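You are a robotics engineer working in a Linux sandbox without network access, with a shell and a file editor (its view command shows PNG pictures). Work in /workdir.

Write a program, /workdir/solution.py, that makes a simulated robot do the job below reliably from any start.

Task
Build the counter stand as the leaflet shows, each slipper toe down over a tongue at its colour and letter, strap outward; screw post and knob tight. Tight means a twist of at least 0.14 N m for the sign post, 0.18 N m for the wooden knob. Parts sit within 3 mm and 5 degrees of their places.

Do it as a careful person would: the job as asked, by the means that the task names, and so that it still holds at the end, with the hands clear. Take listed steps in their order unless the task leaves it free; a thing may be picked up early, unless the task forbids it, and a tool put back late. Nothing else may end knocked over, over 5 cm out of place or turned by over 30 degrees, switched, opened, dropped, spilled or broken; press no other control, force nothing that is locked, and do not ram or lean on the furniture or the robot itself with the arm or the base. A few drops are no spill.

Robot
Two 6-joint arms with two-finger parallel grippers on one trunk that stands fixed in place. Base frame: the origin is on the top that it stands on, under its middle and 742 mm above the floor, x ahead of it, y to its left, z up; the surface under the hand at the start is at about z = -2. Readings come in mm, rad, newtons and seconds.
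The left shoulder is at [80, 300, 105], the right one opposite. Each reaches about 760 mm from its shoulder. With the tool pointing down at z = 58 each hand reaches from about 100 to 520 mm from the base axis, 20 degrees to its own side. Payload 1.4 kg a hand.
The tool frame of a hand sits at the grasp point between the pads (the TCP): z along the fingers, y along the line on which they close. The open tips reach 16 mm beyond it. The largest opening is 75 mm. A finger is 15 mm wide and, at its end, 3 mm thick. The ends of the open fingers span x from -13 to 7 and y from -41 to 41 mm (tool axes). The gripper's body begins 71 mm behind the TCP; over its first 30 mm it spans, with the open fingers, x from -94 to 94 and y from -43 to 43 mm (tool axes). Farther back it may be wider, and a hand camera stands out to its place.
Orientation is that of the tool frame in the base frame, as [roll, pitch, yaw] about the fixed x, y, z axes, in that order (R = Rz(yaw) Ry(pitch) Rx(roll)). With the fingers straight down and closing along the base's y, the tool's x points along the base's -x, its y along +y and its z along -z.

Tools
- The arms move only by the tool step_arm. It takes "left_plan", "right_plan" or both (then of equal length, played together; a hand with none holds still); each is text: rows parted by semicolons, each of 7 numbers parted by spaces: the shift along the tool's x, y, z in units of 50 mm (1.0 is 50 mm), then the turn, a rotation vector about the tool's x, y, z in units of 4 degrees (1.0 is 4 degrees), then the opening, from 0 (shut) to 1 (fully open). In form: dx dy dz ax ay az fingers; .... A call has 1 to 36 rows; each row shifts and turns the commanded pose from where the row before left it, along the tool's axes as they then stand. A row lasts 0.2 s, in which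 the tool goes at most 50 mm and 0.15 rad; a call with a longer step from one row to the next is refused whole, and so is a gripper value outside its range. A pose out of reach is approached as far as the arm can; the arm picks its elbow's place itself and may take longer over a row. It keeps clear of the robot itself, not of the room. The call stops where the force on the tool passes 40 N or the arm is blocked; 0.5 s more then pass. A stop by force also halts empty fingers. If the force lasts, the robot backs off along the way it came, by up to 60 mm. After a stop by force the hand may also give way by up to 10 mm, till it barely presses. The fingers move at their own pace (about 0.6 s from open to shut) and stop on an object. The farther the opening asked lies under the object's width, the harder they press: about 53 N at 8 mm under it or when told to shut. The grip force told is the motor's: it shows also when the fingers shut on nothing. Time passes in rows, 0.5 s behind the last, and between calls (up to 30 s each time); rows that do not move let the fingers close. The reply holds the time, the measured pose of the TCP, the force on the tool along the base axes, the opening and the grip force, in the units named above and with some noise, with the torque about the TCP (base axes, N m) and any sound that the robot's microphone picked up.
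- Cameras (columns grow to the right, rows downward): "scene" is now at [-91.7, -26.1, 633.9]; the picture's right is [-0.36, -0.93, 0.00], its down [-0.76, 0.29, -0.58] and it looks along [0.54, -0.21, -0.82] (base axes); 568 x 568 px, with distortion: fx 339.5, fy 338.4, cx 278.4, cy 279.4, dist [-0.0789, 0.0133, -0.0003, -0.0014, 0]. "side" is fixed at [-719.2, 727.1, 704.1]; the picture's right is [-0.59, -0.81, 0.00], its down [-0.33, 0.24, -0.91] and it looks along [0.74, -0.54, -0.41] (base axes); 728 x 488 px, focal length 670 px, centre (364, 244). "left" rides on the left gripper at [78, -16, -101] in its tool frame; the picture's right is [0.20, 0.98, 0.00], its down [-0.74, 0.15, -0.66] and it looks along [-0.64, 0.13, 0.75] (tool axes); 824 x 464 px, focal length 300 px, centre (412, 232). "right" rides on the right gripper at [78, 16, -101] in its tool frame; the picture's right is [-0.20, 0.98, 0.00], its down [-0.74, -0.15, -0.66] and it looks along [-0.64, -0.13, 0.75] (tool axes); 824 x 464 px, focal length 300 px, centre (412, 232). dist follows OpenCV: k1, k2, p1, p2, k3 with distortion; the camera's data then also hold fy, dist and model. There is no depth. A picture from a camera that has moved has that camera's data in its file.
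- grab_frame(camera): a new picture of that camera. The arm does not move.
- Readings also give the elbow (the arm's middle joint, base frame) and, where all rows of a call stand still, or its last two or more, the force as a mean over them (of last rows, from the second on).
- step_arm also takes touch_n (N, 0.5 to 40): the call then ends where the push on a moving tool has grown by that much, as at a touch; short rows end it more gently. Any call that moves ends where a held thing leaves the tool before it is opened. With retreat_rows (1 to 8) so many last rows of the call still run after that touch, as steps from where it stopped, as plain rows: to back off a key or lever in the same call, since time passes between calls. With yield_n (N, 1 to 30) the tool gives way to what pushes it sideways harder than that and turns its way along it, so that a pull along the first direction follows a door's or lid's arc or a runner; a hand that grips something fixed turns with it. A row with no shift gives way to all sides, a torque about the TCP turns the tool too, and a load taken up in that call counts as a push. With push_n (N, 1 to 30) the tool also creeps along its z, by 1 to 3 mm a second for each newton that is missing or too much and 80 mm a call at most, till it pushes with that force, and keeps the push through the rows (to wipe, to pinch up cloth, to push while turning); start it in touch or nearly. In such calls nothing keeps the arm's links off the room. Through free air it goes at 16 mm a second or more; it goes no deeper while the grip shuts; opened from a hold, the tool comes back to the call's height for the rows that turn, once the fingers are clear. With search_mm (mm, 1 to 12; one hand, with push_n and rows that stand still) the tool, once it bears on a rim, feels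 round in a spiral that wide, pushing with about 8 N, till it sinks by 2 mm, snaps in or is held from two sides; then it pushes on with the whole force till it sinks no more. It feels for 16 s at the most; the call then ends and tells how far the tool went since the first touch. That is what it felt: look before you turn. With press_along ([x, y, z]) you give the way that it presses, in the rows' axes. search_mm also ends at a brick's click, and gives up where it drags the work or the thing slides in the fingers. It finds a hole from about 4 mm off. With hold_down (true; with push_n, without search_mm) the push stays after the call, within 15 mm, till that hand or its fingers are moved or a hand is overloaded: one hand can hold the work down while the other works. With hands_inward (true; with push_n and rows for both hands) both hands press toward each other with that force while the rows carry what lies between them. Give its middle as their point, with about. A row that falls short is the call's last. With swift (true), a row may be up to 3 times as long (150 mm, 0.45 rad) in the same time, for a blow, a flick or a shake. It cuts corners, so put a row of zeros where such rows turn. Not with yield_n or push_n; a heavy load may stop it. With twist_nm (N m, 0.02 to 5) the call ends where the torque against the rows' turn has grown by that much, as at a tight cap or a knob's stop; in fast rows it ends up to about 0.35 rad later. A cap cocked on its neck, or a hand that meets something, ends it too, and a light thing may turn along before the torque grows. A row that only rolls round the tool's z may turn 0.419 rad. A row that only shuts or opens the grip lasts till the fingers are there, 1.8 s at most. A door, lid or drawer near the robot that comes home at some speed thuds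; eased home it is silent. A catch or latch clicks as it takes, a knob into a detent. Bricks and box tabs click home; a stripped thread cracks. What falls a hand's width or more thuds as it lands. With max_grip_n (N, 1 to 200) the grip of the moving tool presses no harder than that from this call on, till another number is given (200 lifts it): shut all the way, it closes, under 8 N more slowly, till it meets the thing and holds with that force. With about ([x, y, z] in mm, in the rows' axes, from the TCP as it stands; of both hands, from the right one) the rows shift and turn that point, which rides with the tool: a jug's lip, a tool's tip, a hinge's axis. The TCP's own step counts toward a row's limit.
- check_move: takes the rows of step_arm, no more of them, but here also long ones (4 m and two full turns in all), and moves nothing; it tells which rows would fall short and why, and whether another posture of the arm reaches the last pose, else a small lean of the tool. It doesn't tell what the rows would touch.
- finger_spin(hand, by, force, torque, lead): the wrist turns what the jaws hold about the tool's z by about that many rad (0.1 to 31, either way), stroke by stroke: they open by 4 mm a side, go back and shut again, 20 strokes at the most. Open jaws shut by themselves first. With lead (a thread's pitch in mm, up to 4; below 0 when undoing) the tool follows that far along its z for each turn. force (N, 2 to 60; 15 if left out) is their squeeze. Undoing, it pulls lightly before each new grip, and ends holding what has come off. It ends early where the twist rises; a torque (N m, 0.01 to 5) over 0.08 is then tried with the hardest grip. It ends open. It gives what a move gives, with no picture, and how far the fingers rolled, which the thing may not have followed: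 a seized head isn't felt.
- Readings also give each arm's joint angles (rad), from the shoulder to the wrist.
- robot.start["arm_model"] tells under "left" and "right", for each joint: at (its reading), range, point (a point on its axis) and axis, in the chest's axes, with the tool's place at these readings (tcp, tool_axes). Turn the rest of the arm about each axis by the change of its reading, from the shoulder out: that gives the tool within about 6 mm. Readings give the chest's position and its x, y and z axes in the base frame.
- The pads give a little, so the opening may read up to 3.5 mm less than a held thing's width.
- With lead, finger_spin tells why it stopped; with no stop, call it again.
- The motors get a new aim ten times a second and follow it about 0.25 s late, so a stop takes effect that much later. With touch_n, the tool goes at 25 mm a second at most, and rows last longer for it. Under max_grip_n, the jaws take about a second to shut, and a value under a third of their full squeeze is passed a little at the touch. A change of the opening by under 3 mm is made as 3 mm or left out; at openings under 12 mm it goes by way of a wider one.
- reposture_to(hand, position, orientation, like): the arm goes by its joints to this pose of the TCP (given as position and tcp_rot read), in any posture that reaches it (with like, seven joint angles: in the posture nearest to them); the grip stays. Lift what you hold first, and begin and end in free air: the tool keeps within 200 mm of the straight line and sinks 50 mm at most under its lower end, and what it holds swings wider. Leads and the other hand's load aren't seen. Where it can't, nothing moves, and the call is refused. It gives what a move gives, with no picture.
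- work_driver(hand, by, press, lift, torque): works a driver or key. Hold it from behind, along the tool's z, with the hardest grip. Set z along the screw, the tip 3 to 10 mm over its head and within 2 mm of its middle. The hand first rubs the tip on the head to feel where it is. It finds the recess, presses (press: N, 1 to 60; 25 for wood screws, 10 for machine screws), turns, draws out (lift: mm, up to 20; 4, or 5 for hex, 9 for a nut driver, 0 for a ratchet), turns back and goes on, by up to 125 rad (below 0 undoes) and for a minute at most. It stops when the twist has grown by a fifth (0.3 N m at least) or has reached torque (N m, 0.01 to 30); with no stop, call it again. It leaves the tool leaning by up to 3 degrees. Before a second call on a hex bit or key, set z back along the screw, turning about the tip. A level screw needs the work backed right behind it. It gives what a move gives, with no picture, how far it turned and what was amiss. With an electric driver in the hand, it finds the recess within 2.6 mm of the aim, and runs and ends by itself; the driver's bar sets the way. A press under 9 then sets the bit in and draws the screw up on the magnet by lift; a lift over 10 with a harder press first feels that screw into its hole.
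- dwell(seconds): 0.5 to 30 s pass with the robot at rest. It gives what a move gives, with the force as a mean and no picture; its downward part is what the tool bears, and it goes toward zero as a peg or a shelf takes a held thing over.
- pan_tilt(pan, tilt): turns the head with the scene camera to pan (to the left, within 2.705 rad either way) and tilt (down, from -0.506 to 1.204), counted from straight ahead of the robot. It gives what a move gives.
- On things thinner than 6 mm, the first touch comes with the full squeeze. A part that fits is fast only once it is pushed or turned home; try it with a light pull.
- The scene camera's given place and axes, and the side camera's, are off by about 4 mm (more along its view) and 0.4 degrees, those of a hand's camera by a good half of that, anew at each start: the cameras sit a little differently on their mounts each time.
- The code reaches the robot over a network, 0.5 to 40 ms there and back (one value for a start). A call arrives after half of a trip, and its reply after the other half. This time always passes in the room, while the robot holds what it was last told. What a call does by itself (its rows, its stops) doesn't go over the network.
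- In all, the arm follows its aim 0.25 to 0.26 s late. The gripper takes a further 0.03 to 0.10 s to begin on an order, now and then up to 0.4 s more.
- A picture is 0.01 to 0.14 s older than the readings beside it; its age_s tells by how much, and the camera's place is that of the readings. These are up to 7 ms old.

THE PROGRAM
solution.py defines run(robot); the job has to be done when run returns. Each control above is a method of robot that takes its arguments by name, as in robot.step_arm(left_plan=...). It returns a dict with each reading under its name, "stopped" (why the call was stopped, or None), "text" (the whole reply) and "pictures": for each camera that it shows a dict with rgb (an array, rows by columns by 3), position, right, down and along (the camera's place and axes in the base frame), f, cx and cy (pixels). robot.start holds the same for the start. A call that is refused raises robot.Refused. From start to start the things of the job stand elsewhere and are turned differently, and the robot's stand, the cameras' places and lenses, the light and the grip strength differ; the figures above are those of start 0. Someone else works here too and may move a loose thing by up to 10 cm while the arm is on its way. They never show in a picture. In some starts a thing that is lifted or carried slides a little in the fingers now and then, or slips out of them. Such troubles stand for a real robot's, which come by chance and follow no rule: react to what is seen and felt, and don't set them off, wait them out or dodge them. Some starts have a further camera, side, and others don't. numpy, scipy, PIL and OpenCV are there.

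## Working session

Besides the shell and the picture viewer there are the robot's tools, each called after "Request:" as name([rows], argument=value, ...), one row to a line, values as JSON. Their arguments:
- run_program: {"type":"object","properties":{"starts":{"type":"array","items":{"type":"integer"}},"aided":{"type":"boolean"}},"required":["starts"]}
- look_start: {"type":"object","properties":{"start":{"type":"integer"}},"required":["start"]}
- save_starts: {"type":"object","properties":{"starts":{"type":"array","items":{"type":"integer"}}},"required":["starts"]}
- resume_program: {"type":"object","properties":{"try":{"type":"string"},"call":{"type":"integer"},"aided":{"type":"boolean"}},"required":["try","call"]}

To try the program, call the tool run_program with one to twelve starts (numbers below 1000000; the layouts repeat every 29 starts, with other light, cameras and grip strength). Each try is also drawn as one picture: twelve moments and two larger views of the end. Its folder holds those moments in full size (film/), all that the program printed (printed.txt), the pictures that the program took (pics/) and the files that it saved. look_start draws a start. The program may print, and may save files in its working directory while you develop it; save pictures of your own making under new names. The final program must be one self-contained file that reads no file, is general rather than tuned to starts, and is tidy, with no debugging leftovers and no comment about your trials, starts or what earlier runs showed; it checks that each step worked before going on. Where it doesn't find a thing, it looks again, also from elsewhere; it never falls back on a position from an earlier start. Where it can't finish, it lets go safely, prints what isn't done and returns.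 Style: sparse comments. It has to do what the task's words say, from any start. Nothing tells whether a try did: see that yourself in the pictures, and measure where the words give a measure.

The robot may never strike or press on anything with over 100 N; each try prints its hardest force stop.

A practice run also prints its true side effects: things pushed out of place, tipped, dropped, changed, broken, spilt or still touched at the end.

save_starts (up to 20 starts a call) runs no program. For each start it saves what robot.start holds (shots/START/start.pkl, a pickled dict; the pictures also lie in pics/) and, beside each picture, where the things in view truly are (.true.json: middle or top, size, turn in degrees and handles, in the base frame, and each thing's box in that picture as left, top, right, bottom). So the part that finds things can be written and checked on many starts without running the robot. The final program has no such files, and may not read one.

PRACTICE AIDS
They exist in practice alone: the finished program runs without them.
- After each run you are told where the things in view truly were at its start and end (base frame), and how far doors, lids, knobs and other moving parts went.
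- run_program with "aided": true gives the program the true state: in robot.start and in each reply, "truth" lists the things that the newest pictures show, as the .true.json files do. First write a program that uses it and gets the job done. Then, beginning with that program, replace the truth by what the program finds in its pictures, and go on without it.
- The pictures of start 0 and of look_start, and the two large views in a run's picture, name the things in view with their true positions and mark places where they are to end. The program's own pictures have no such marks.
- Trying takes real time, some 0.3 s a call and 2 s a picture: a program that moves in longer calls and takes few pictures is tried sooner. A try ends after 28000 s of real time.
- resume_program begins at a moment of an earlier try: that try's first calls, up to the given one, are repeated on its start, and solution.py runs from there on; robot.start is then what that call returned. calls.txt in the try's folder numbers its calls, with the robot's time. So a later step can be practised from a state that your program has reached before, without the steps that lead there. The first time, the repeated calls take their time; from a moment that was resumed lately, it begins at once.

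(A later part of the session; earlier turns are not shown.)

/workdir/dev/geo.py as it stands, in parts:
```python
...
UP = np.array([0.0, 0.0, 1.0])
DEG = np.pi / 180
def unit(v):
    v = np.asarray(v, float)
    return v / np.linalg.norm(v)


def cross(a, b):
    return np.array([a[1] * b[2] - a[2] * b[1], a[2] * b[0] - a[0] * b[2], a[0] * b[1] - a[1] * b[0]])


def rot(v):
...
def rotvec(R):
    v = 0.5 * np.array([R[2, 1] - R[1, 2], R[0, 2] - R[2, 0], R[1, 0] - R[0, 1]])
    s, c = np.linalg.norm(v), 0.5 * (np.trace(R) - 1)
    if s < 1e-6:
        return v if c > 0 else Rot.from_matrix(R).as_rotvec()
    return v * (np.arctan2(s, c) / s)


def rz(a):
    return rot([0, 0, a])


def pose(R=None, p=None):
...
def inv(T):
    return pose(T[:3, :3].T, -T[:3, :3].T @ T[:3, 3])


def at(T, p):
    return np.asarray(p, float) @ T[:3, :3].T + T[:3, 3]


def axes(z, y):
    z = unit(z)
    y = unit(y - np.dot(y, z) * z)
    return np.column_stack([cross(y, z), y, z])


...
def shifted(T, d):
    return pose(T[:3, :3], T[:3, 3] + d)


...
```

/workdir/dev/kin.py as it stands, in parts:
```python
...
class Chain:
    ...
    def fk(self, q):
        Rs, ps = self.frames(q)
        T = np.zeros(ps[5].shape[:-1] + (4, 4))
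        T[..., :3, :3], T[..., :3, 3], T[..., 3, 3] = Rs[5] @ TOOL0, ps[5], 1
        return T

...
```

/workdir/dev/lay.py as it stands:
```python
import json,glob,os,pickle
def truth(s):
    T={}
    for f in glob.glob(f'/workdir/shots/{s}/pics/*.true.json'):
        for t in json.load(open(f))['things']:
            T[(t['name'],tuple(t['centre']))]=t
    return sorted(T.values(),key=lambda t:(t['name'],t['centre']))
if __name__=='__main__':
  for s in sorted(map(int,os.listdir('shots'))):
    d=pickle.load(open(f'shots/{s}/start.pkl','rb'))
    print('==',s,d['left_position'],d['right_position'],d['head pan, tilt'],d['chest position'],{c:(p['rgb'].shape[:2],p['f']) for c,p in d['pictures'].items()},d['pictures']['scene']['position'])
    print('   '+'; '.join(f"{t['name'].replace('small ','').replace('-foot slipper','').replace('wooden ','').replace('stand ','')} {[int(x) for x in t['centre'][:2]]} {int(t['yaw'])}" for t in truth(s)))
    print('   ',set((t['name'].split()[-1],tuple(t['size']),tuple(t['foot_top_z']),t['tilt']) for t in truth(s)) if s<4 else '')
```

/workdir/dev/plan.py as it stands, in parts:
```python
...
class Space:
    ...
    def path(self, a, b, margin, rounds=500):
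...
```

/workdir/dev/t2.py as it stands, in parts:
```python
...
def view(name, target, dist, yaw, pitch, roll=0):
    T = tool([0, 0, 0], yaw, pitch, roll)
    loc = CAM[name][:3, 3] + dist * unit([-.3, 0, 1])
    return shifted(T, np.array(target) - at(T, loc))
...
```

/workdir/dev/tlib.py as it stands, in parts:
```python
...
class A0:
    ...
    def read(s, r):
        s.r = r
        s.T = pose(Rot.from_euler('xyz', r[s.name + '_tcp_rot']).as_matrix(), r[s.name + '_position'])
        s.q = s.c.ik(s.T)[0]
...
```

Request:
run_program(starts=[17,4,6], aided=true)

```text
start 17: the program ran to its end; ended at 322 s after 217 calls; force stops 0; side effects: stand base is still touched; picture: runs/005_start17/film.png
truly, at the start (base frame, mm): stand base middle [360.0, 161.0, 19.0], turned -87.0 degrees; small orange right-foot slipper middle [377.0, -216.0, 23.0], turned 1.0 degrees; small orange left-foot slipper middle [425.0, 523.0, 23.0], turned 177.0 degrees; small purple right-foot slipper middle [199.0, 616.0, 23.0], turned -166.0 degrees; small purple left-foot slipper middle [553.0, -189.0, 23.0], turned 83.0 degrees; small teal right-foot slipper middle [225.0, -189.0, 23.0], turned -15.0 degrees; small teal left-foot slipper middle [324.0, 559.0, 23.0], turned 180.0 degrees; wooden tongue middle [215.0, 359.0, 66.0], turned -90.0 degrees; wooden tongue middle [249.0, 360.0, 66.0], turned -90.0 degrees; wooden tongue middle [289.0, 360.0, 66.0], turned -90.0 degrees; wooden tongue middle [335.0, 360.0, 66.0], turned -90.0 degrees; wooden tongue middle [375.0, 361.0, 66.0], turned -90.0 degrees; wooden tongue middle [409.0, 361.0, 66.0], turned -90.0 degrees; stand sign middle [133.0, -37.0, 24.0], turned 38.0 degrees; sign post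 middle [552.0, -5.0, 139.0], turned -70.0 degrees; wooden knob middle [387.0, -59.0, 13.0], turned 43.0 degrees
truly, at the end (base frame, mm): stand base middle [360.0, 161.0, 19.0], turned -87.0 degrees; small orange right-foot slipper middle [377.0, -216.0, 23.0], turned 1.0 degrees; small orange left-foot slipper middle [425.0, 523.0, 23.0], turned 177.0 degrees; small purple right-foot slipper middle [199.0, 616.0, 23.0], turned -166.0 degrees; small purple left-foot slipper middle [553.0, -189.0, 23.0], turned 83.0 degrees; small teal right-foot slipper middle [225.0, -189.0, 23.0], turned -15.0 degrees; small teal left-foot slipper middle [324.0, 559.0, 23.0], turned 180.0 degrees; wooden tongue middle [215.0, 359.0, 66.0], turned -90.0 degrees; wooden tongue middle [249.0, 360.0, 66.0], turned -90.0 degrees; wooden tongue middle [289.0, 360.0, 66.0], turned -90.0 degrees; wooden tongue middle [335.0, 360.0, 66.0], turned -90.0 degrees; wooden tongue middle [375.0, 361.0, 66.0], turned -90.0 degrees; wooden tongue middle [409.0, 361.0, 66.0], turned -90.0 degrees; stand sign middle [133.0, -37.0, 24.0], turned 38.0 degrees; sign post middle [552.0, -5.0, 139.0], turned -70.0 degrees; wooden knob middle [387.0, -59.0, 13.0], turned 43.0 degrees
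down [257. 208.  40.] [1.6, 0.3, 36.4] [360.0, 161.0, 19.0] -87.0
side [258.  210.3  39.5] [-2.1, -4.4, 34.4] [360.0, 161.0, 19.0] -87.0
up [265.9 223.7  43.8] [-4.5, -0.5, -0.4] [360.0, 161.0, 19.0] -87.0
behind [218.5 224.6  18.9] [0.4, -0.7, 1.7] [360.0, 161.0, 19.0] -87.0
push [219.4 224.2  16.4] [-4.3, 2.5, 0.7] [360.0, 161.0, 19.0] -87.0
push [219.5 223.9  18.2] [-6.6, 3.2, 1.6] [360.0, 161.0, 19.0] -87.0
push [219.5 223.7  19.7] [-8.9, 3.6, 3.6] [360.0, 161.0, 19.0] -87.0
push [219.4 223.7  21.4] [-8.4, 3.9, 3.0] [360.0, 161.0, 19.0] -87.0

start 4: the program ran to its end; ended at 312 s after 216 calls; force stops 0; side effects: stand base is still touched; picture: runs/005_start4/film.png
truly, at the start (base frame, mm): stand base middle [360.0, -126.0, 13.0], turned -92.0 degrees; small orange right-foot slipper middle [369.0, -488.0, 17.0], turned -166.0 degrees; small orange left-foot slipper middle [479.0, 260.0, 17.0], turned -179.0 degrees; small purple right-foot slipper middle [260.0, 289.0, 17.0], turned -146.0 degrees; small purple left-foot slipper middle [550.0, -400.0, 17.0], turned -45.0 degrees; small teal right-foot slipper middle [199.0, -435.0, 17.0], turned -92.0 degrees; small teal left-foot slipper middle [387.0, 245.0, 17.0], turned 176.0 degrees; wooden tongue middle [265.0, 78.0, 59.0], turned -87.0 degrees; wooden tongue middle [299.0, 80.0, 59.0], turned -87.0 degrees; wooden tongue middle [339.0, 82.0, 59.0], turned -87.0 degrees; wooden tongue middle [385.0, 84.0, 59.0], turned -87.0 degrees; wooden tongue middle [425.0, 86.0, 59.0], turned -87.0 degrees; wooden tongue middle [459.0, 88.0, 59.0], turned -87.0 degrees; stand sign middle [162.0, -142.0, 18.0], turned -37.0 degrees; sign post middle [593.0, -221.0, 132.0],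 turned -122.0 degrees; wooden knob middle [390.0, -292.0, 7.0], turned 161.0 degrees
truly, at the end (base frame, mm): stand base middle [360.0, -126.0, 13.0], turned -92.0 degrees; small orange right-foot slipper middle [369.0, -488.0, 17.0], turned -166.0 degrees; small orange left-foot slipper middle [479.0, 260.0, 17.0], turned -179.0 degrees; small purple right-foot slipper middle [260.0, 289.0, 17.0], turned -146.0 degrees; small purple left-foot slipper middle [550.0, -400.0, 17.0], turned -45.0 degrees; small teal right-foot slipper middle [199.0, -435.0, 17.0], turned -92.0 degrees; small teal left-foot slipper middle [387.0, 245.0, 17.0], turned 176.0 degrees; wooden tongue middle [265.0, 78.0, 59.0], turned -87.0 degrees; wooden tongue middle [299.0, 80.0, 59.0], turned -87.0 degrees; wooden tongue middle [339.0, 82.0, 59.0], turned -87.0 degrees; wooden tongue middle [385.0, 84.0, 59.0], turned -87.0 degrees; wooden tongue middle [425.0, 86.0, 59.0], turned -87.0 degrees; wooden tongue middle [459.0, 88.0, 59.0], turned -87.0 degrees; stand sign middle [162.0, -142.0, 18.0], turned -37.0 degrees; sign post middle [593.0, -221.0, 132.0], turned -122.0 degrees; wooden knob middle [390.0, -292.0, 7.0], turned 161.0 degrees
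down [ 263.6 -180.7   32.4] [1.2, 0.1, 33.2] [360.0, -126.0, 13.0] -92.0
side [ 261.6 -177.2   32.9] [1.2, -4.7, 30.6] [360.0, -126.0, 13.0] -92.0
up [ 254.4 -163.7   38. ] [-3.3, -3.9, 0.6] [360.0, -126.0, 13.0] -92.0
behind [ 228.2 -201.4   12.7] [0.1, -0.6, 1.9] [360.0, -126.0, 13.0] -92.0
push [ 228.6 -201.6   12.7] [-5.1, -1.9, 2.2] [360.0, -126.0, 13.0] -92.0
push [ 228.5 -201.8   13.6] [-6.2, -3.0, 2.5] [360.0, -126.0, 13.0] -92.0
push [ 228.5 -201.8   14.9] [-7.9, -3.3, 3.6] [360.0, -126.0, 13.0] -92.0
push [ 228.6 -201.8   15.7] [-8.6, -4.3, 3.2] [360.0, -126.0, 13.0] -92.0

start 6: the program ran to its end; ended at 324 s after 218 calls; force stops 1, the hardest at 42 N; side effects: none; picture: runs/005_start6/film.png
truly, at the start (base frame, mm): stand base middle [376.0, 105.0, 20.0], turned -90.0 degrees; small orange right-foot slipper middle [366.0, -208.0, 24.0], turned 2.0 degrees; small orange left-foot slipper middle [490.0, 437.0, 24.0], turned -176.0 degrees; small purple right-foot slipper middle [194.0, 447.0, 24.0], turned 89.0 degrees; small purple left-foot slipper middle [509.0, -249.0, 24.0], turned -13.0 degrees; small teal right-foot slipper middle [90.0, -116.0, 24.0], turned -83.0 degrees; small teal left-foot slipper middle [350.0, 491.0, 24.0], turned 169.0 degrees; wooden tongue middle [283.0, 288.0, 66.0], turned -90.0 degrees; wooden tongue middle [317.0, 287.0, 66.0], turned -90.0 degrees; wooden tongue middle [357.0, 287.0, 66.0], turned -90.0 degrees; wooden tongue middle [403.0, 287.0, 66.0], turned -90.0 degrees; wooden tongue middle [443.0, 287.0, 66.0], turned -90.0 degrees; wooden tongue middle [477.0, 286.0, 66.0], turned -90.0 degrees; stand sign middle [612.0, -95.0, 25.0], turned -109.0 degrees; sign post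 middle [581.0, 29.0, 139.0], turned -117.0 degrees; wooden knob middle [181.0, -25.0, 14.0], turned 99.0 degrees
truly, at the end (base frame, mm): stand base middle [376.0, 105.0, 20.0], turned -90.0 degrees; small orange right-foot slipper middle [366.0, -208.0, 24.0], turned 2.0 degrees; small orange left-foot slipper middle [490.0, 437.0, 24.0], turned -176.0 degrees; small purple right-foot slipper middle [194.0, 447.0, 24.0], turned 89.0 degrees; small purple left-foot slipper middle [509.0, -249.0, 24.0], turned -13.0 degrees; small teal right-foot slipper middle [90.0, -116.0, 24.0], turned -83.0 degrees; small teal left-foot slipper middle [350.0, 491.0, 24.0], turned 169.0 degrees; wooden tongue middle [283.0, 288.0, 66.0], turned -90.0 degrees; wooden tongue middle [317.0, 287.0, 66.0], turned -90.0 degrees; wooden tongue middle [357.0, 287.0, 66.0], turned -90.0 degrees; wooden tongue middle [403.0, 287.0, 66.0], turned -90.0 degrees; wooden tongue middle [443.0, 287.0, 66.0], turned -90.0 degrees; wooden tongue middle [477.0, 286.0, 66.0], turned -90.0 degrees; stand sign middle [612.0, -95.0, 25.0], turned -109.0 degrees; sign post middle [581.0, 29.0, 139.0], turned -117.0 degrees; wooden knob middle [181.0, -25.0, 14.0], turned 99.0 degrees
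STOP stopped in row 16 (left hand): the force on the tool passed its limit at 42 N (the readings are from after the stop); the commanded pose is now the measured one
down [272.9 164.5  46.4] [-0.3, 1.5, 3.1] [376.0, 105.0, 20.0] -90.0
side [286.  176.9  44.5] [-2.3, -1.6, 1.8] [376.0, 105.0, 20.0] -90.0
up [288.4 180.7  78. ] [-0.5, -0.5, -3.6] [376.0, 105.0, 20.0] -90.0
behind [240.1 186.6  60.2] [0.0, 0.0, 2.5] [376.0, 105.0, 20.0] -90.0
push [251.1 177.7  55.9] [-3.2, 2.5, -0.8] [376.0, 105.0, 20.0] -90.0
push [259.5 171.4  56.8] [-2.8, 2.3, -0.8] [376.0, 105.0, 20.0] -90.0
push [268.4 165.9  56.7] [-3.2, 2.0, -0.8] [376.0, 105.0, 20.0] -90.0
push [276.8 160.8  56.3] [-3.3, 1.7, -1.0] [376.0, 105.0, 20.0] -90.0
```

```bash
df -h /workdir | tail -1; du -sh /workdir/runs
```

```text
/dev/vda        252G  2.1G   80G   3% /
531M	/workdir/runs
```

```bash
cd /workdir
cat > dev/vis.py <<'E'
# Pictures and model fitting.

MOUNT = {"left": pose(axes([-0.6422, 0.1348, 0.7546], np.array([-0.7388, 0.1525, -0.6564])), [78.3, -16.2, -100.8]),
         "right": pose(axes([-0.6422, -0.1348, 0.7546], np.array([-0.7388, -0.1525, -0.6564])), [78.3, 16.2, -100.8])}


class View:
    def __init__(self, pic):
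        self.rgb = np.ascontiguousarray(pic["rgb"]).astype(np.float32)
        self.h, self.w = self.rgb.shape[:2]
        self.f = np.array([pic["f"], pic.get("fy", pic["f"])], float)
        self.c = np.array([pic["cx"], pic["cy"]], float) - 0.5
        self.dist = np.array(pic.get("dist", np.zeros(5)), float)
        self.told = pose(axes(pic["along"], np.array(pic["down"], float)), pic["position"])
        self.T = self.told
        self.hidden = np.zeros((self.h, self.w), bool)

    def pixels(self, P):
        z = np.maximum(P[..., 2], 5.0)
        x, y = P[..., 0] / z, P[..., 1] / z
        if self.dist.any():
            k1, k2, p1, p2, k3 = self.dist
            r = np.minimum(x * x + y * y, 3.0)
            k = 1 + r * (k1 + r * (k2 + r * k3))
            x, y = x * k + 2 * p1 * x * y + p2 * (r + 2 * x * x), y * k + 2 * p2 * x * y + p1 * (r + 2 * y * y)
        return np.stack([x, y], -1) * self.f + self.c

    def project(self, P):
        return self.pixels(at(inv(self.T), P))

    def rays(self, uv):
        xy = (np.asarray(uv, float).reshape(-1, 2) - self.c) / self.f
        if self.dist.any():
            xy = cv2.undistortPoints(xy[:, None], np.eye(3), self.dist)[:, 0]
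        return np.column_stack([xy, np.ones(len(xy))]) @ self.T[:3, :3].T

    def on_level(self, uv, z):
        d = self.rays(uv)
        return self.T[:3, 3] + d * ((z - self.T[2, 3]) / np.minimum(d[:, 2:], -1e-3))

    def shows(self, uv, edge=2):
        u, v = uv[..., 0], uv[..., 1]
        ok = (u >= edge) & (u < self.w - 1 - edge) & (v >= edge) & (v < self.h - 1 - edge)
        return ok & ~self.hidden[np.where(ok, v + 0.5, 0).astype(int), np.where(ok, u + 0.5, 0).astype(int)]


def sample(img, uv):
    uv = np.clip(uv, -9, 9000).astype(np.float32)
    return cv2.remap(img, uv[..., 0], uv[..., 1], cv2.INTER_LINEAR, borderMode=cv2.BORDER_REPLICATE)
E
cat > dev/lib.py <<'E'
import os,sys,pickle,glob,time
for _f in 'geo kin plan vis models see arm job'.split():
    _p=f'/workdir/dev/{_f}.py'
    if os.path.exists(_p): exec(compile(open(_p).read(),_p,'exec'))
from PIL import Image
np.set_printoptions(precision=2,suppress=True,linewidth=170)
def save(a,name='a'):
    Image.fromarray(np.clip(a,0,255).astype(np.uint8)).save(f'/workdir/v/{name}.jpg',quality=92)
def tile(ims,cols):
    h=max(i.shape[0] for i in ims);w=max(i.shape[1] for i in ims)
    M=np.zeros(((len(ims)+cols-1)//cols*h,cols*w,3),np.uint8)
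    for k,i in enumerate(ims):
        if i.ndim==2: i=np.dstack([i]*3)
        M[k//cols*h:k//cols*h+i.shape[0],k%cols*w:k%cols*w+i.shape[1]]=np.clip(i,0,255)
    return M
def tget(tr,n): return [t for t in tr if n in t['name']]
def tpose(t): return pose(rz(t['yaw']*DEG),t['centre'])
E
python3 - <<'E'
import sys; sys.path.insert(0,'dev')
from lib import *
np.set_printoptions(precision=4)
for s in (17,4,6):
  log=pickle.load(open(f'runs/005_start{s}/log.pkl','rb'))
  for h in ('left','right'):
    M=np.array([inv(Chain(h).fk(e['q']))@View(e['pic']).told for e in log if e['cam']==h])
    print(s,h,M.mean(0)[:3].T.ravel(),M.std(0)[:3,3], M.std(0)[:3,:3].max())
log=pickle.load(open(f'runs/005_start17/log.pkl','rb'))
ims=[]
for e in [e for e in log if e['tag']=='cal'][:6]:
    v=View(e['pic']); B=shifted(tpose(tget(e['truth'],'base')[0]),[0,0,8])
    g=np.arange(-150,150,.6); X,Y=np.meshgrid(g,-g)
    ims.append(sample(v.rgb,v.project(at(B,np.stack([X,Y,0*X],-1)))))
save(tile(ims,3))
E
```

```text
17 left [  0.203    0.9792   0.0006  -0.7383   0.1535  -0.6567  -0.6432   0.1329   0.7541  78.1266 -14.0699 -99.7743] [0.1853 0.2027 0.147 ] 0.001236084902695753
17 right [  -0.2036    0.979     0.0004   -0.7382   -0.1533   -0.6569   -0.6431   -0.1341    0.754    78.8189   16.7929 -100.8076] [0.1765 0.1942 0.1927] 0.0014192204574427871
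4 left [  0.2026   0.9793   0.0007  -0.7385   0.1533  -0.6566  -0.6431   0.1325   0.7542  78.1031 -14.0892 -99.7577] [0.188  0.1697 0.171 ] 0.0012705230066071488
4 right [  -0.2025    0.9793    0.0003   -0.7385   -0.1525   -0.6567   -0.6431   -0.1332    0.7541   78.8116   16.7892 -100.7721] [0.1433 0.145  0.1649] 0.0011166603600947839
6 left [  0.2035   0.9791   0.0006  -0.7385   0.1538  -0.6565  -0.6429   0.1332   0.7543  78.111  -14.0992 -99.7215] [0.1845 0.1602 0.1667] 0.0011270705126083208
6 right [  -0.2028    0.9792    0.0001   -0.7387   -0.1529   -0.6565   -0.6428   -0.1332    0.7544   78.8079   16.7774 -100.8043] [0.2169 0.1716 0.1648] 0.0012086663021115508
```

View /workdir/v/a.jpg

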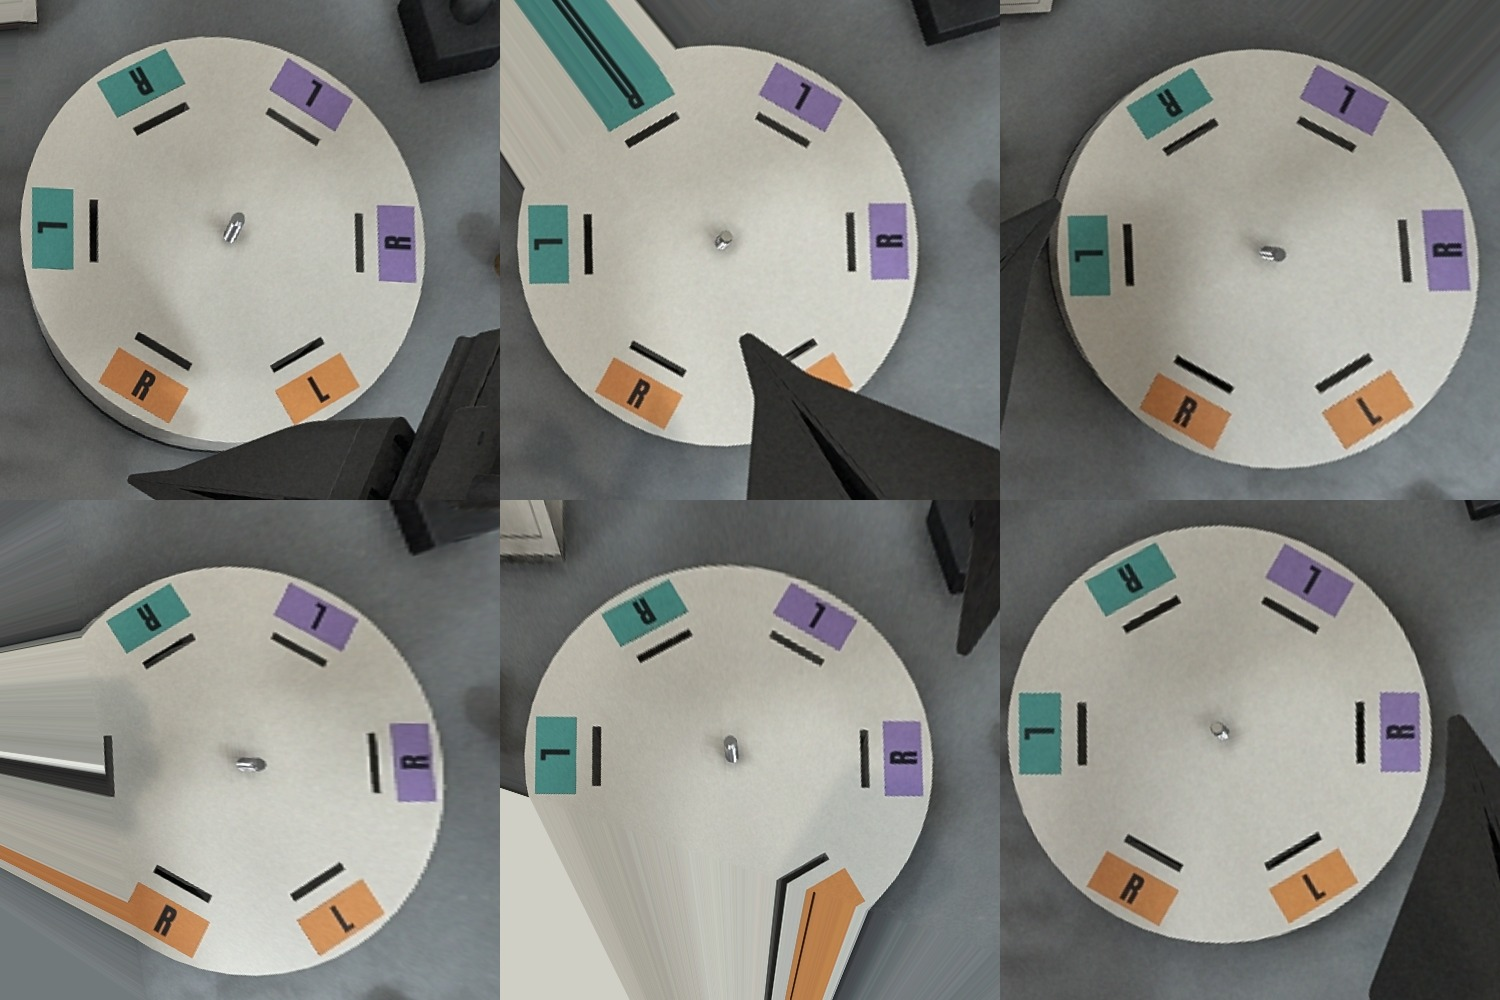

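```bash
cd /workdir; python3 - <<'E'
import sys; sys.path.insert(0,'dev')
from lib import *
import lay
def balance(rgb):
    x=rgb[::4,::4].reshape(-1,3); x=x[(x.max(1)<245)&(x.min(1)>45)]
    l=np.log(x); c=l-l.mean(1,keepdims=True); m=np.zeros(3)
    for r in (.3,.15,.08,.08): m=np.median(c[np.linalg.norm(c-m,axis=1)<r],0)
    return m
D={}
for s in sorted(map(int,os.listdir('shots'))):
    d=pickle.load(open(f'shots/{s}/start.pkl','rb')); tr=lay.truth(s)
    v=View(d['pictures']['scene']); m=balance(v.rgb)
    D.setdefault('wb',[]).append(m*100)
    hsv=cv2.cvtColor(cv2.blur(v.rgb,(2,2))*np.exp(-m).astype(np.float32),cv2.COLOR_RGB2HSV)
    for t in tr:
        T=tpose(t); n=t['name']
        pts={'slipper':[[0,30,15],[0,-50,-8]],'tongue':[[0,0,45]],'sign':[[30,0,25],[-30,0,25]],'post':[[0,0,0],[0,0,40]],'knob':[[0,0,12]],'base':[[40,0,6],[-40,0,6]],'rack':[]}[n.split()[-1]]
        k=n.split()[1]
        for p in pts:
            u=v.project(at(T,p)).round().astype(int)
            if v.shows(u):
                c=hsv[u[1],u[0]]
                if c[1]>.2 or k=='base': D.setdefault(k,[]).append(c*[1,100,1])
for k,x in D.items(): print(k,len(x),*np.percentile(x,[0,5,50,95,100],axis=0).T.round(0))
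E
```

```text
wb 29 [-6. -6.  2.  8. 12.] [-2. -1.  1.  2.  2.] [-13.  -9.  -1.   5.   6.]
post 55 [26. 29. 31. 33. 33.] [31. 36. 48. 52. 56.] [ 32.  59. 102. 132. 162.]
orange 90 [23. 24. 26. 29. 31.] [55. 58. 62. 66. 70.] [124. 138. 188. 235. 241.]
purple 89 [ 31. 256. 263. 269. 271.] [22. 29. 32. 35. 44.] [ 82. 109. 146. 183. 213.]
teal 97 [171. 173. 178. 181. 182.] [29. 45. 47. 50. 51.] [ 86. 101. 137. 175. 192.]
base 58 [18. 31. 40. 50. 58.] [ 3.  4.  6. 11. 13.] [139. 155. 180. 221. 227.]
sign 52 [346. 347. 350. 354. 355.] [21. 36. 44. 46. 49.] [125. 132. 168. 217. 233.]
knob 26 [29. 29. 32. 34. 34.] [36. 39. 44. 50. 53.] [101. 110. 146. 190. 194.]
tongue 155 [28. 29. 32. 34. 38.] [22. 37. 48. 58. 73.] [ 38.  59.  86. 137. 170.]
```

```bash
cd /workdir; cat > dev/vis.py <<'E'
# Pictures and model fitting.

HUES = {"orange": (26, 12, 0.42), "purple": (263, 28, 0.15), "teal": (176, 22, 0.24), "pink": (349, 18, 0.22),
        "wood": (32, 13, 0.25)}


def ramp(x, a, b):
    return np.clip((x - a) / (b - a), 0, 1)


def sample(img, uv):
    uv = np.clip(uv, -9, 9000).astype(np.float32)
    return cv2.remap(img, uv[..., 0], uv[..., 1], cv2.INTER_LINEAR, borderMode=cv2.BORDER_REPLICATE)


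def colour_cast(rgb):
    x = rgb[::4, ::4].reshape(-1, 3)
    x = np.log(x[(x.max(1) < 245) & (x.min(1) > 35)].astype(float))
    c, m = x - x.mean(1, keepdims=True), np.zeros(3)
    for r in (0.3, 0.15, 0.08, 0.08):
        near = np.linalg.norm(c - m, axis=1) < r
        if near.sum() > 50:
            m = np.median(c[near], 0)
    return m


class View:
    def __init__(self, pic, cast=None):
        rgb = np.asarray(pic["rgb"])
        self.rgb = rgb * np.exp(-(colour_cast(rgb) if cast is None else cast)).astype(np.float32)
        self.h, self.w = rgb.shape[:2]
        self.f = np.array([pic["f"], pic.get("fy", pic["f"])], float)
        self.c = np.array([pic["cx"], pic["cy"]], float) - 0.5
        self.dist = np.array(pic.get("dist", np.zeros(5)), float)
        self.told = self.T = pose(axes(pic["along"], np.array(pic["down"], float)), pic["position"])
        self.hidden = np.zeros((self.h, self.w), bool)
        self.soft = cv2.GaussianBlur(self.rgb, (0, 0), 0.7)
        self.hsv = cv2.cvtColor(cv2.GaussianBlur(self.rgb, (0, 0), 0.9), cv2.COLOR_RGB2HSV)
        self.maps = {}

    def map(self, name):
        """How much each pixel looks like the named colour."""
        if name not in self.maps:
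            h, s, v = np.moveaxis(self.hsv, -1, 0)
            if name in ("dark", "light"):
                m = np.log(self.soft.mean(2) + 8) * (1.5 if name == "light" else -1.5)
            else:
                hue, width, sat = HUES[name]
                m = ramp(np.abs((h - hue + 180) % 360 - 180), width * 1.3, width * 0.7)
                m = m * ramp(s, sat * 0.7, sat * 1.3) * ramp(v, 10, 24)
            self.maps[name] = m.astype(np.float32)
        return self.maps[name]

    def pixels(self, P):
        z = np.maximum(P[..., 2], 5.0)
        x, y = P[..., 0] / z, P[..., 1] / z
        if self.dist.any():
            k1, k2, p1, p2, k3 = self.dist
            r = np.minimum(x * x + y * y, 3.0)
            k = 1 + r * (k1 + r * (k2 + r * k3))
            x, y = x * k + 2 * p1 * x * y + p2 * (r + 2 * x * x), y * k + 2 * p2 * x * y + p1 * (r + 2 * y * y)
        return np.stack([x, y], -1) * self.f + self.c

    def project(self, P):
        return self.pixels(at(inv(self.T), P))

    def rays(self, uv):
        xy = (np.asarray(uv, float).reshape(-1, 2) - self.c) / self.f
        if self.dist.any():
            xy = cv2.undistortPoints(xy[:, None], np.eye(3), self.dist)[:, 0]
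        return np.column_stack([xy, np.ones(len(xy))]) @ self.T[:3, :3].T

    def on_level(self, uv, z):
        d = self.rays(uv)
        return self.T[:3, 3] + d * ((z - self.T[2, 3]) / np.minimum(d[:, 2:], -1e-3))

    def shows(self, uv, edge=2):
        u, v = uv[..., 0], uv[..., 1]
        ok = (u >= edge) & (u < self.w - 1 - edge) & (v >= edge) & (v < self.h - 1 - edge)
        return ok & ~self.hidden[np.where(ok, v + 0.5, 0).astype(int), np.where(ok, u + 0.5, 0).astype(int)]

    def hide(self, P, grow=3):
        """Leave out what lies behind the convex hull of these points (camera frame)."""
        if (P[:, 2] > 20).any():
            mask = self.hidden.view(np.uint8)
            hull = cv2.convexHull(np.clip(self.pixels(P), -4000, 4000).round().astype(np.int32))
            cv2.fillConvexPoly(mask, hull, 1)
            cv2.polylines(mask, [hull], True, 1, 2 * grow)


def match_edges(view, M, outline, reach):
    """Seek the picture's edge across each outline point. M places the model in the camera frame."""
    found, shown = [], 0
    steps = np.arange(-np.ceil(reach) - 3, np.ceil(reach) + 3.1, 0.5)
    for colour, P, along, out in outline(inv(M)[:3, 3]):
        C = at(M, P)
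        uv = view.pixels(C)
        t = view.pixels(C + 0.2 * along @ M[:3, :3].T) - uv
        t /= np.linalg.norm(t, axis=1, keepdims=True) + 1e-9
        n = t[:, ::-1] * [1, -1]
        n *= np.where(((view.pixels(C + 0.2 * out @ M[:3, :3].T) - uv) * n).sum(1) < 0, -1, 1)[:, None]
        keep = view.shows(uv) & (C[:, 2] > 20)
        if not keep.any():
            continue
        P, uv, t, n = P[keep], uv[keep], t[keep], n[keep]
        shown += len(P)
        line = uv[:, None] + steps[:, None] * n[:, None]
        rgb = sum(sample(view.soft, line + k * t[:, None]) for k in (-1, 0, 1)) / 3
        like = sample(view.map(colour), line)
        slope = np.linalg.norm(rgb[:, 6:-4] - rgb[:, 4:-6], axis=2)
        drop = np.clip(like[:, 1:-9] - like[:, 9:-1], 0, 1)[:, 1:-1]
        a, b, c = slope[:, :-2], slope[:, 1:-1], slope[:, 2:]
        s = steps[6:-6]
        score = np.sqrt(b) * drop * (drop > 0.15) * (b >= a) * (b > c) * np.exp(-0.7 * (s / reach) ** 2)
        k, i = score.argmax(1), np.arange(len(P))
        a, b, c = a[i, k], b[i, k], c[i, k]
        hit = uv + n * (s[k] + 0.25 * (a - c) / np.minimum(a - 2 * b + c, -1e-6))[:, None]
        ok = (score[i, k] > 0.3) & view.shows(hit)
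        found.append((P[ok], hit[ok], n[ok]))
    if not found:
        return np.zeros((0, 3)), np.zeros((0, 2)), np.zeros((0, 2)), 0
    return (*map(np.vstack, zip(*found)), shown)


def twist(x):
    return pose(rot(x[3:]), x[:3])


def untwist(T):
    return np.r_[T[:3, 3], rotvec(T[:3, :3])]


class Fit:
    """Pose of a model whose outline best meets the edges in the pictures.

    looks: (view, camera pose) pairs; spread: expected error of the first guess in mm and degrees, along the axes
    of the model or of the frame pivot within it."""

    def __init__(self, outline, looks, guess, spread, reaches=(8, 5, 3, 2), pivot=None):
        A = np.eye(4) if pivot is None else pivot
        stiff = np.diag(1 / (np.maximum(spread, 1e-3) * np.array([1, 1, 1, DEG, DEG, DEG])) ** 2)
        nudge = np.array([1e-2] * 3 + [1e-4] * 3)
        x, H = np.zeros(6), stiff

        def place(x):
            return guess @ A @ twist(x) @ inv(A)

        def misses(x):
            T = place(x)
            return np.concatenate([((v.pixels(at(inv(C) @ T, P)) - hit) * n).sum(1)
                                   for (v, C), (P, hit, n, _) in zip(looks, pairs)])

        for reach in reaches:
            pairs = [match_edges(v, inv(C) @ place(x), outline, reach) for v, C in looks]
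            for scale in (0.8, 0.4, 0.3):
                r = misses(x)
                J = np.array([(misses(x + d) - r) / e for d, e in zip(np.diag(nudge), nudge)]).T
                c = max(scale * reach, 0.6)
                w = 1 / (1 + (r / c) ** 2) ** 2 / max(1.0, 0.6 * reach) ** 2
                H = J.T @ (J * w[:, None]) + stiff
                x = x - np.linalg.solve(H, J.T @ (w * r) + stiff @ x)
        r = misses(x)
        self.x, self.T, self.pairs, self.info = x, place(x), pairs, H - stiff
        self.doubt = np.sqrt(np.diag(np.linalg.inv(H))) / [1, 1, 1, DEG, DEG, DEG]
        self.shown = sum(p[3] for p in pairs)
        self.met = float(np.exp(-0.5 * (r / 1.2) ** 2).sum())
        self.share = self.met / max(self.shown, 1)
        self.misses = r
E
cat > dev/models.py <<'E'
# Shapes of the parts (mm). An outline function takes the eye's place in the part's frame and gives groups of
# (colour, points, direction along the edge, direction out of the colour).

def polygon_edges(corners, step, trim=0.0):
    corners = np.array(corners, float)
    rows = []
    for a, b in zip(corners, np.roll(corners, -1, 0)):
        length, t = np.linalg.norm(b - a), unit(b - a)
        out = (a + b) / 2 - corners.mean(0)
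        n = max(int((length - 2 * trim) / step), 1)
        for s in trim + (np.arange(n) + 0.5) / n * (length - 2 * trim):
            rows.append([a + s * t, t, unit(out - out.dot(t) * t)])
    return tuple(np.moveaxis(np.array(rows), 1, 0))


def ring(radius, z, n):
    a = np.arange(n) * 2 * np.pi / n
    out = np.column_stack([np.cos(a), np.sin(a), 0 * a])
    return out * radius + [0, 0, z], np.cross(UP, out), out


# The stand's frame lies in the middle of the base's top, x toward the first place.
PLACES = [("purple", "R"), ("purple", "L"), ("teal", "R"), ("teal", "L"), ("orange", "R"), ("orange", "L")]
BASE_R, BASE_H, SLOT_R = 125.0, 28.0, 82.0


def patch(k, r0, r1, half, step):
    return polygon_edges(at(pose(rz(k * 60 * DEG)), [[r0, -half, 0], [r1, -half, 0], [r1, half, 0], [r0, half, 0]]),
                         step, 2)


LABEL_EDGES = [(c, *map(np.vstack, zip(*[patch(k, 94, 118, 24, 5) for k in range(6) if PLACES[k][0] == c])))
               for c in ("purple", "teal", "orange")]
SLOT_EDGES = [patch(k, SLOT_R - 2.4, SLOT_R + 2.4, 18.4, 4) for k in range(6)]


def base_outline(slots=range(6)):
    def outline(eye):
        P, t, out = ring(BASE_R, 0, 120)
        far = ((eye - P) * out).sum(1) < 0
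        groups = LABEL_EDGES + [("light", P[far], t[far], out[far])]
        if len(slots):
            groups.append(("dark", *map(np.vstack, zip(*[SLOT_EDGES[k] for k in slots]))))
        return groups
    return outline
E
cat > dev/see.py <<'E'
def top_view(view, name, T, half, cell):
    g = np.arange(-half, half + cell / 2, cell)
    X, Y = np.meshgrid(g, g)
    C = at(inv(view.T) @ T, np.stack([X, Y, 0 * X], -1))
    uv = view.pixels(C)
    return sample(view.map(name), uv), view.shows(uv) & (C[..., 2] > 30)


def label_stamp(colour, turn, cell):
    n = int(130 / cell)
    stamp = np.zeros((2 * n + 1, 2 * n + 1), np.float32)
    for pad, value in ((7, -0.7), (0, 1)):
        for k in range(6):
            if PLACES[k][0] == colour:
                P = [[94 - pad, -24 - pad, 0], [118 + pad, -24 - pad, 0], [118 + pad, 24 + pad, 0], [94 - pad, 24 + pad, 0]]
                P = at(pose(rz(turn + k * 60 * DEG)), P)[:, :2] / cell + n
                cv2.fillConvexPoly(stamp, (P * 16).round().astype(np.int32), value, shift=4)
    return stamp


def seek_base(view, T, half, turns, cell=3.0):
    """Best match of the six labels in the plane of T, within half of its origin."""
    tops = {c: np.multiply(*top_view(view, c, T, half + 130, cell)) for c in ("purple", "teal", "orange")}
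    best = (-1, T)
    for turn in turns:
        score = sum(np.sqrt(np.maximum(cv2.matchTemplate(top, label_stamp(c, turn, cell), cv2.TM_CCORR), 0))
                    for c, top in tops.items()) * cell / (3 * 48)
        _, peak, _, where = cv2.minMaxLoc(score)
        if peak > best[0]:
            x, y = (np.array(where) + int(130 / cell)) * cell - half - 130
            best = (peak, T @ pose(rz(turn), [x, y, 0]))
    return best
E
cat >> dev/lib.py <<'E'
def draw(v,fit=None,k=0,C=None,outline=None,T=None,S=1,img=None,col=(0,255,0)):
    im=cv2.resize(np.clip(v.rgb*np.where(v.hidden,.8,1)[...,None],0,255).astype(np.uint8),None,fx=S,fy=S,interpolation=cv2.INTER_CUBIC) if img is None else img
    C=v.T if C is None else C
    if T is None and fit is not None: T=fit.T
    def dots(uv,c):
        for u in np.clip((uv+.5)*S-.5,-99,9999): cv2.circle(im,tuple(u.round().astype(int)),1 if S>1 else 0,c,-1)
    if outline:
        M=inv(C)@T
        for g in outline(inv(M)[:3,3]): dots(v.pixels(at(M,g[1])),col)
    if fit is not None: dots(fit.pairs[k][1],(255,0,0))
    return im
E
cat > dev/cal1.py <<'E'
from lib import *
out={}
for s in (17,4,6):
    log=pickle.load(open(f'/workdir/runs/005_start{s}/log.pkl','rb')); res=[]
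    t0=time.time()
    for e in log:
        if e['tag'] not in('cal','back'): continue
        v=View(e['pic']); B=shifted(tpose(tget(e['truth'],'base')[0]),[0,0,8])
        sc,T=seek_base(v,B,60,[0])
        f=Fit(base_outline([]),[(v,v.T)],T,[15,15,15,4,4,4],(10,6,4))
        f=Fit(base_outline(),[(v,v.T)],f.T,[15,15,15,4,4,4],(3,2,2))
        res.append(dict(cam=e['cam'],tag=e['tag'],q=e['q'],qc=e['qc'],hist=e['hist'],C=inv(f.T)@v.T,B=B,told=v.told,pairs=f.pairs[0],share=f.share,doubt=f.doubt,r=e['r']))
    print(s,time.time()-t0,np.percentile([r['share'] for r in res],[0,10,50,100]),np.median([r['doubt'] for r in res],0),np.median(np.abs(f.misses)))
    out[s]=res
pickle.dump(out,open('/workdir/dev/cal.pkl','wb'))
E
python3 dev/cal1.py
cat > dev/cal2.py <<'E'
from lib import *
out=pickle.load(open('/workdir/dev/cal.pkl','rb'))
np.set_printoptions(precision=3)
for s,res in out.items():
  for cam in('left','right'):
    R=[r for r in res if r['cam']==cam and r['tag']=='cal' and r['share']>.5]
    data=[]
    for r in R:
        P,hit,n,_=r['pairs']; a=np.round(np.arctan2(P[:,1],P[:,0])/DEG/60)*60*DEG
        er=np.column_stack([np.cos(a),np.sin(a),0*a]); et=np.cross(UP,er); x=(P*er).sum(1); y=(P*et).sum(1)
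        rim=abs(np.hypot(x,y)-125)<1e-3; lab=(x>90)&~rim
        D=[er*(abs(x-v)<1e-3)[:,None] for v in(79.6,84.4,94,118)]+[et*(np.sign(y)*(abs(abs(y)-v)<1e-3))[:,None] for v in(18.4,24)]+[UP*lab[:,None]]
        data.append((inv(r['C']),P,hit,n,np.array(D)))
    def f(z):
        o=[]
        for i,(M,P,hit,n,D) in enumerate(data):
            C=at(M@twist(z[11+6*i:17+6*i]),P+np.tensordot(z[4:11],D,1)); xy=C[:,:2]/C[:,2:]
            uv=xy*(1+z[3]*(xy**2).sum(1,keepdims=True))*(299.5+z[0])+[411.5+z[1],231.5+z[2]]
            o.append(((uv-hit)*n).sum(1))
        return np.concatenate(o)
    z=optimize.least_squares(f,np.zeros(11+6*len(R)),loss='cauchy',f_scale=.4,x_scale='jac',max_nfev=15)
    print(s,cam,len(R),z.x[:4],z.x[4:11],np.median(abs(z.fun)))
E
python3 dev/cal2.py
```

```text
17 4.969733715057373 [0.21 0.73 0.97 0.99] [0.15 0.16 0.28 0.14 0.14 0.11] 0.402220810694059
4 4.931953430175781 [0.6  0.76 0.97 0.99] [0.16 0.15 0.26 0.14 0.14 0.1 ] 0.12639390240325574
6 4.641101360321045 [0.26 0.74 0.96 0.99] [0.17 0.2  0.28 0.13 0.13 0.11] 0.15415806097336288
17 left 30 [-0.047 -0.125  0.066 -0.   ] [0.035 0.315 0.108 0.292 0.269 0.107 0.304] 0.08558764928212007
17 right 26 [-0.153 -0.139 -0.113 -0.   ] [0.055 0.118 0.085 0.141 0.132 0.044 0.277] 0.08309670125282784
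4 left 30 [0.236 0.087 0.085 0.   ] [0.062 0.225 0.119 0.233 0.196 0.069 0.253] 0.09047047285671107
4 right 30 [ 0.485 -0.102 -0.075 -0.   ] [ 0.131 -0.061  0.071 -0.037  0.021 -0.066  0.302] 0.10213478004974565
6 left 28 [ 0.119  0.013 -0.059 -0.   ] [0.143 0.007 0.11  0.097 0.064 0.013 0.209] 0.09217298311926227
6 right 30 [ 0.281 -0.07   0.105 -0.   ] [ 0.106 -0.082  0.036 -0.058  0.027 -0.054  0.292] 0.11213379662227647
```

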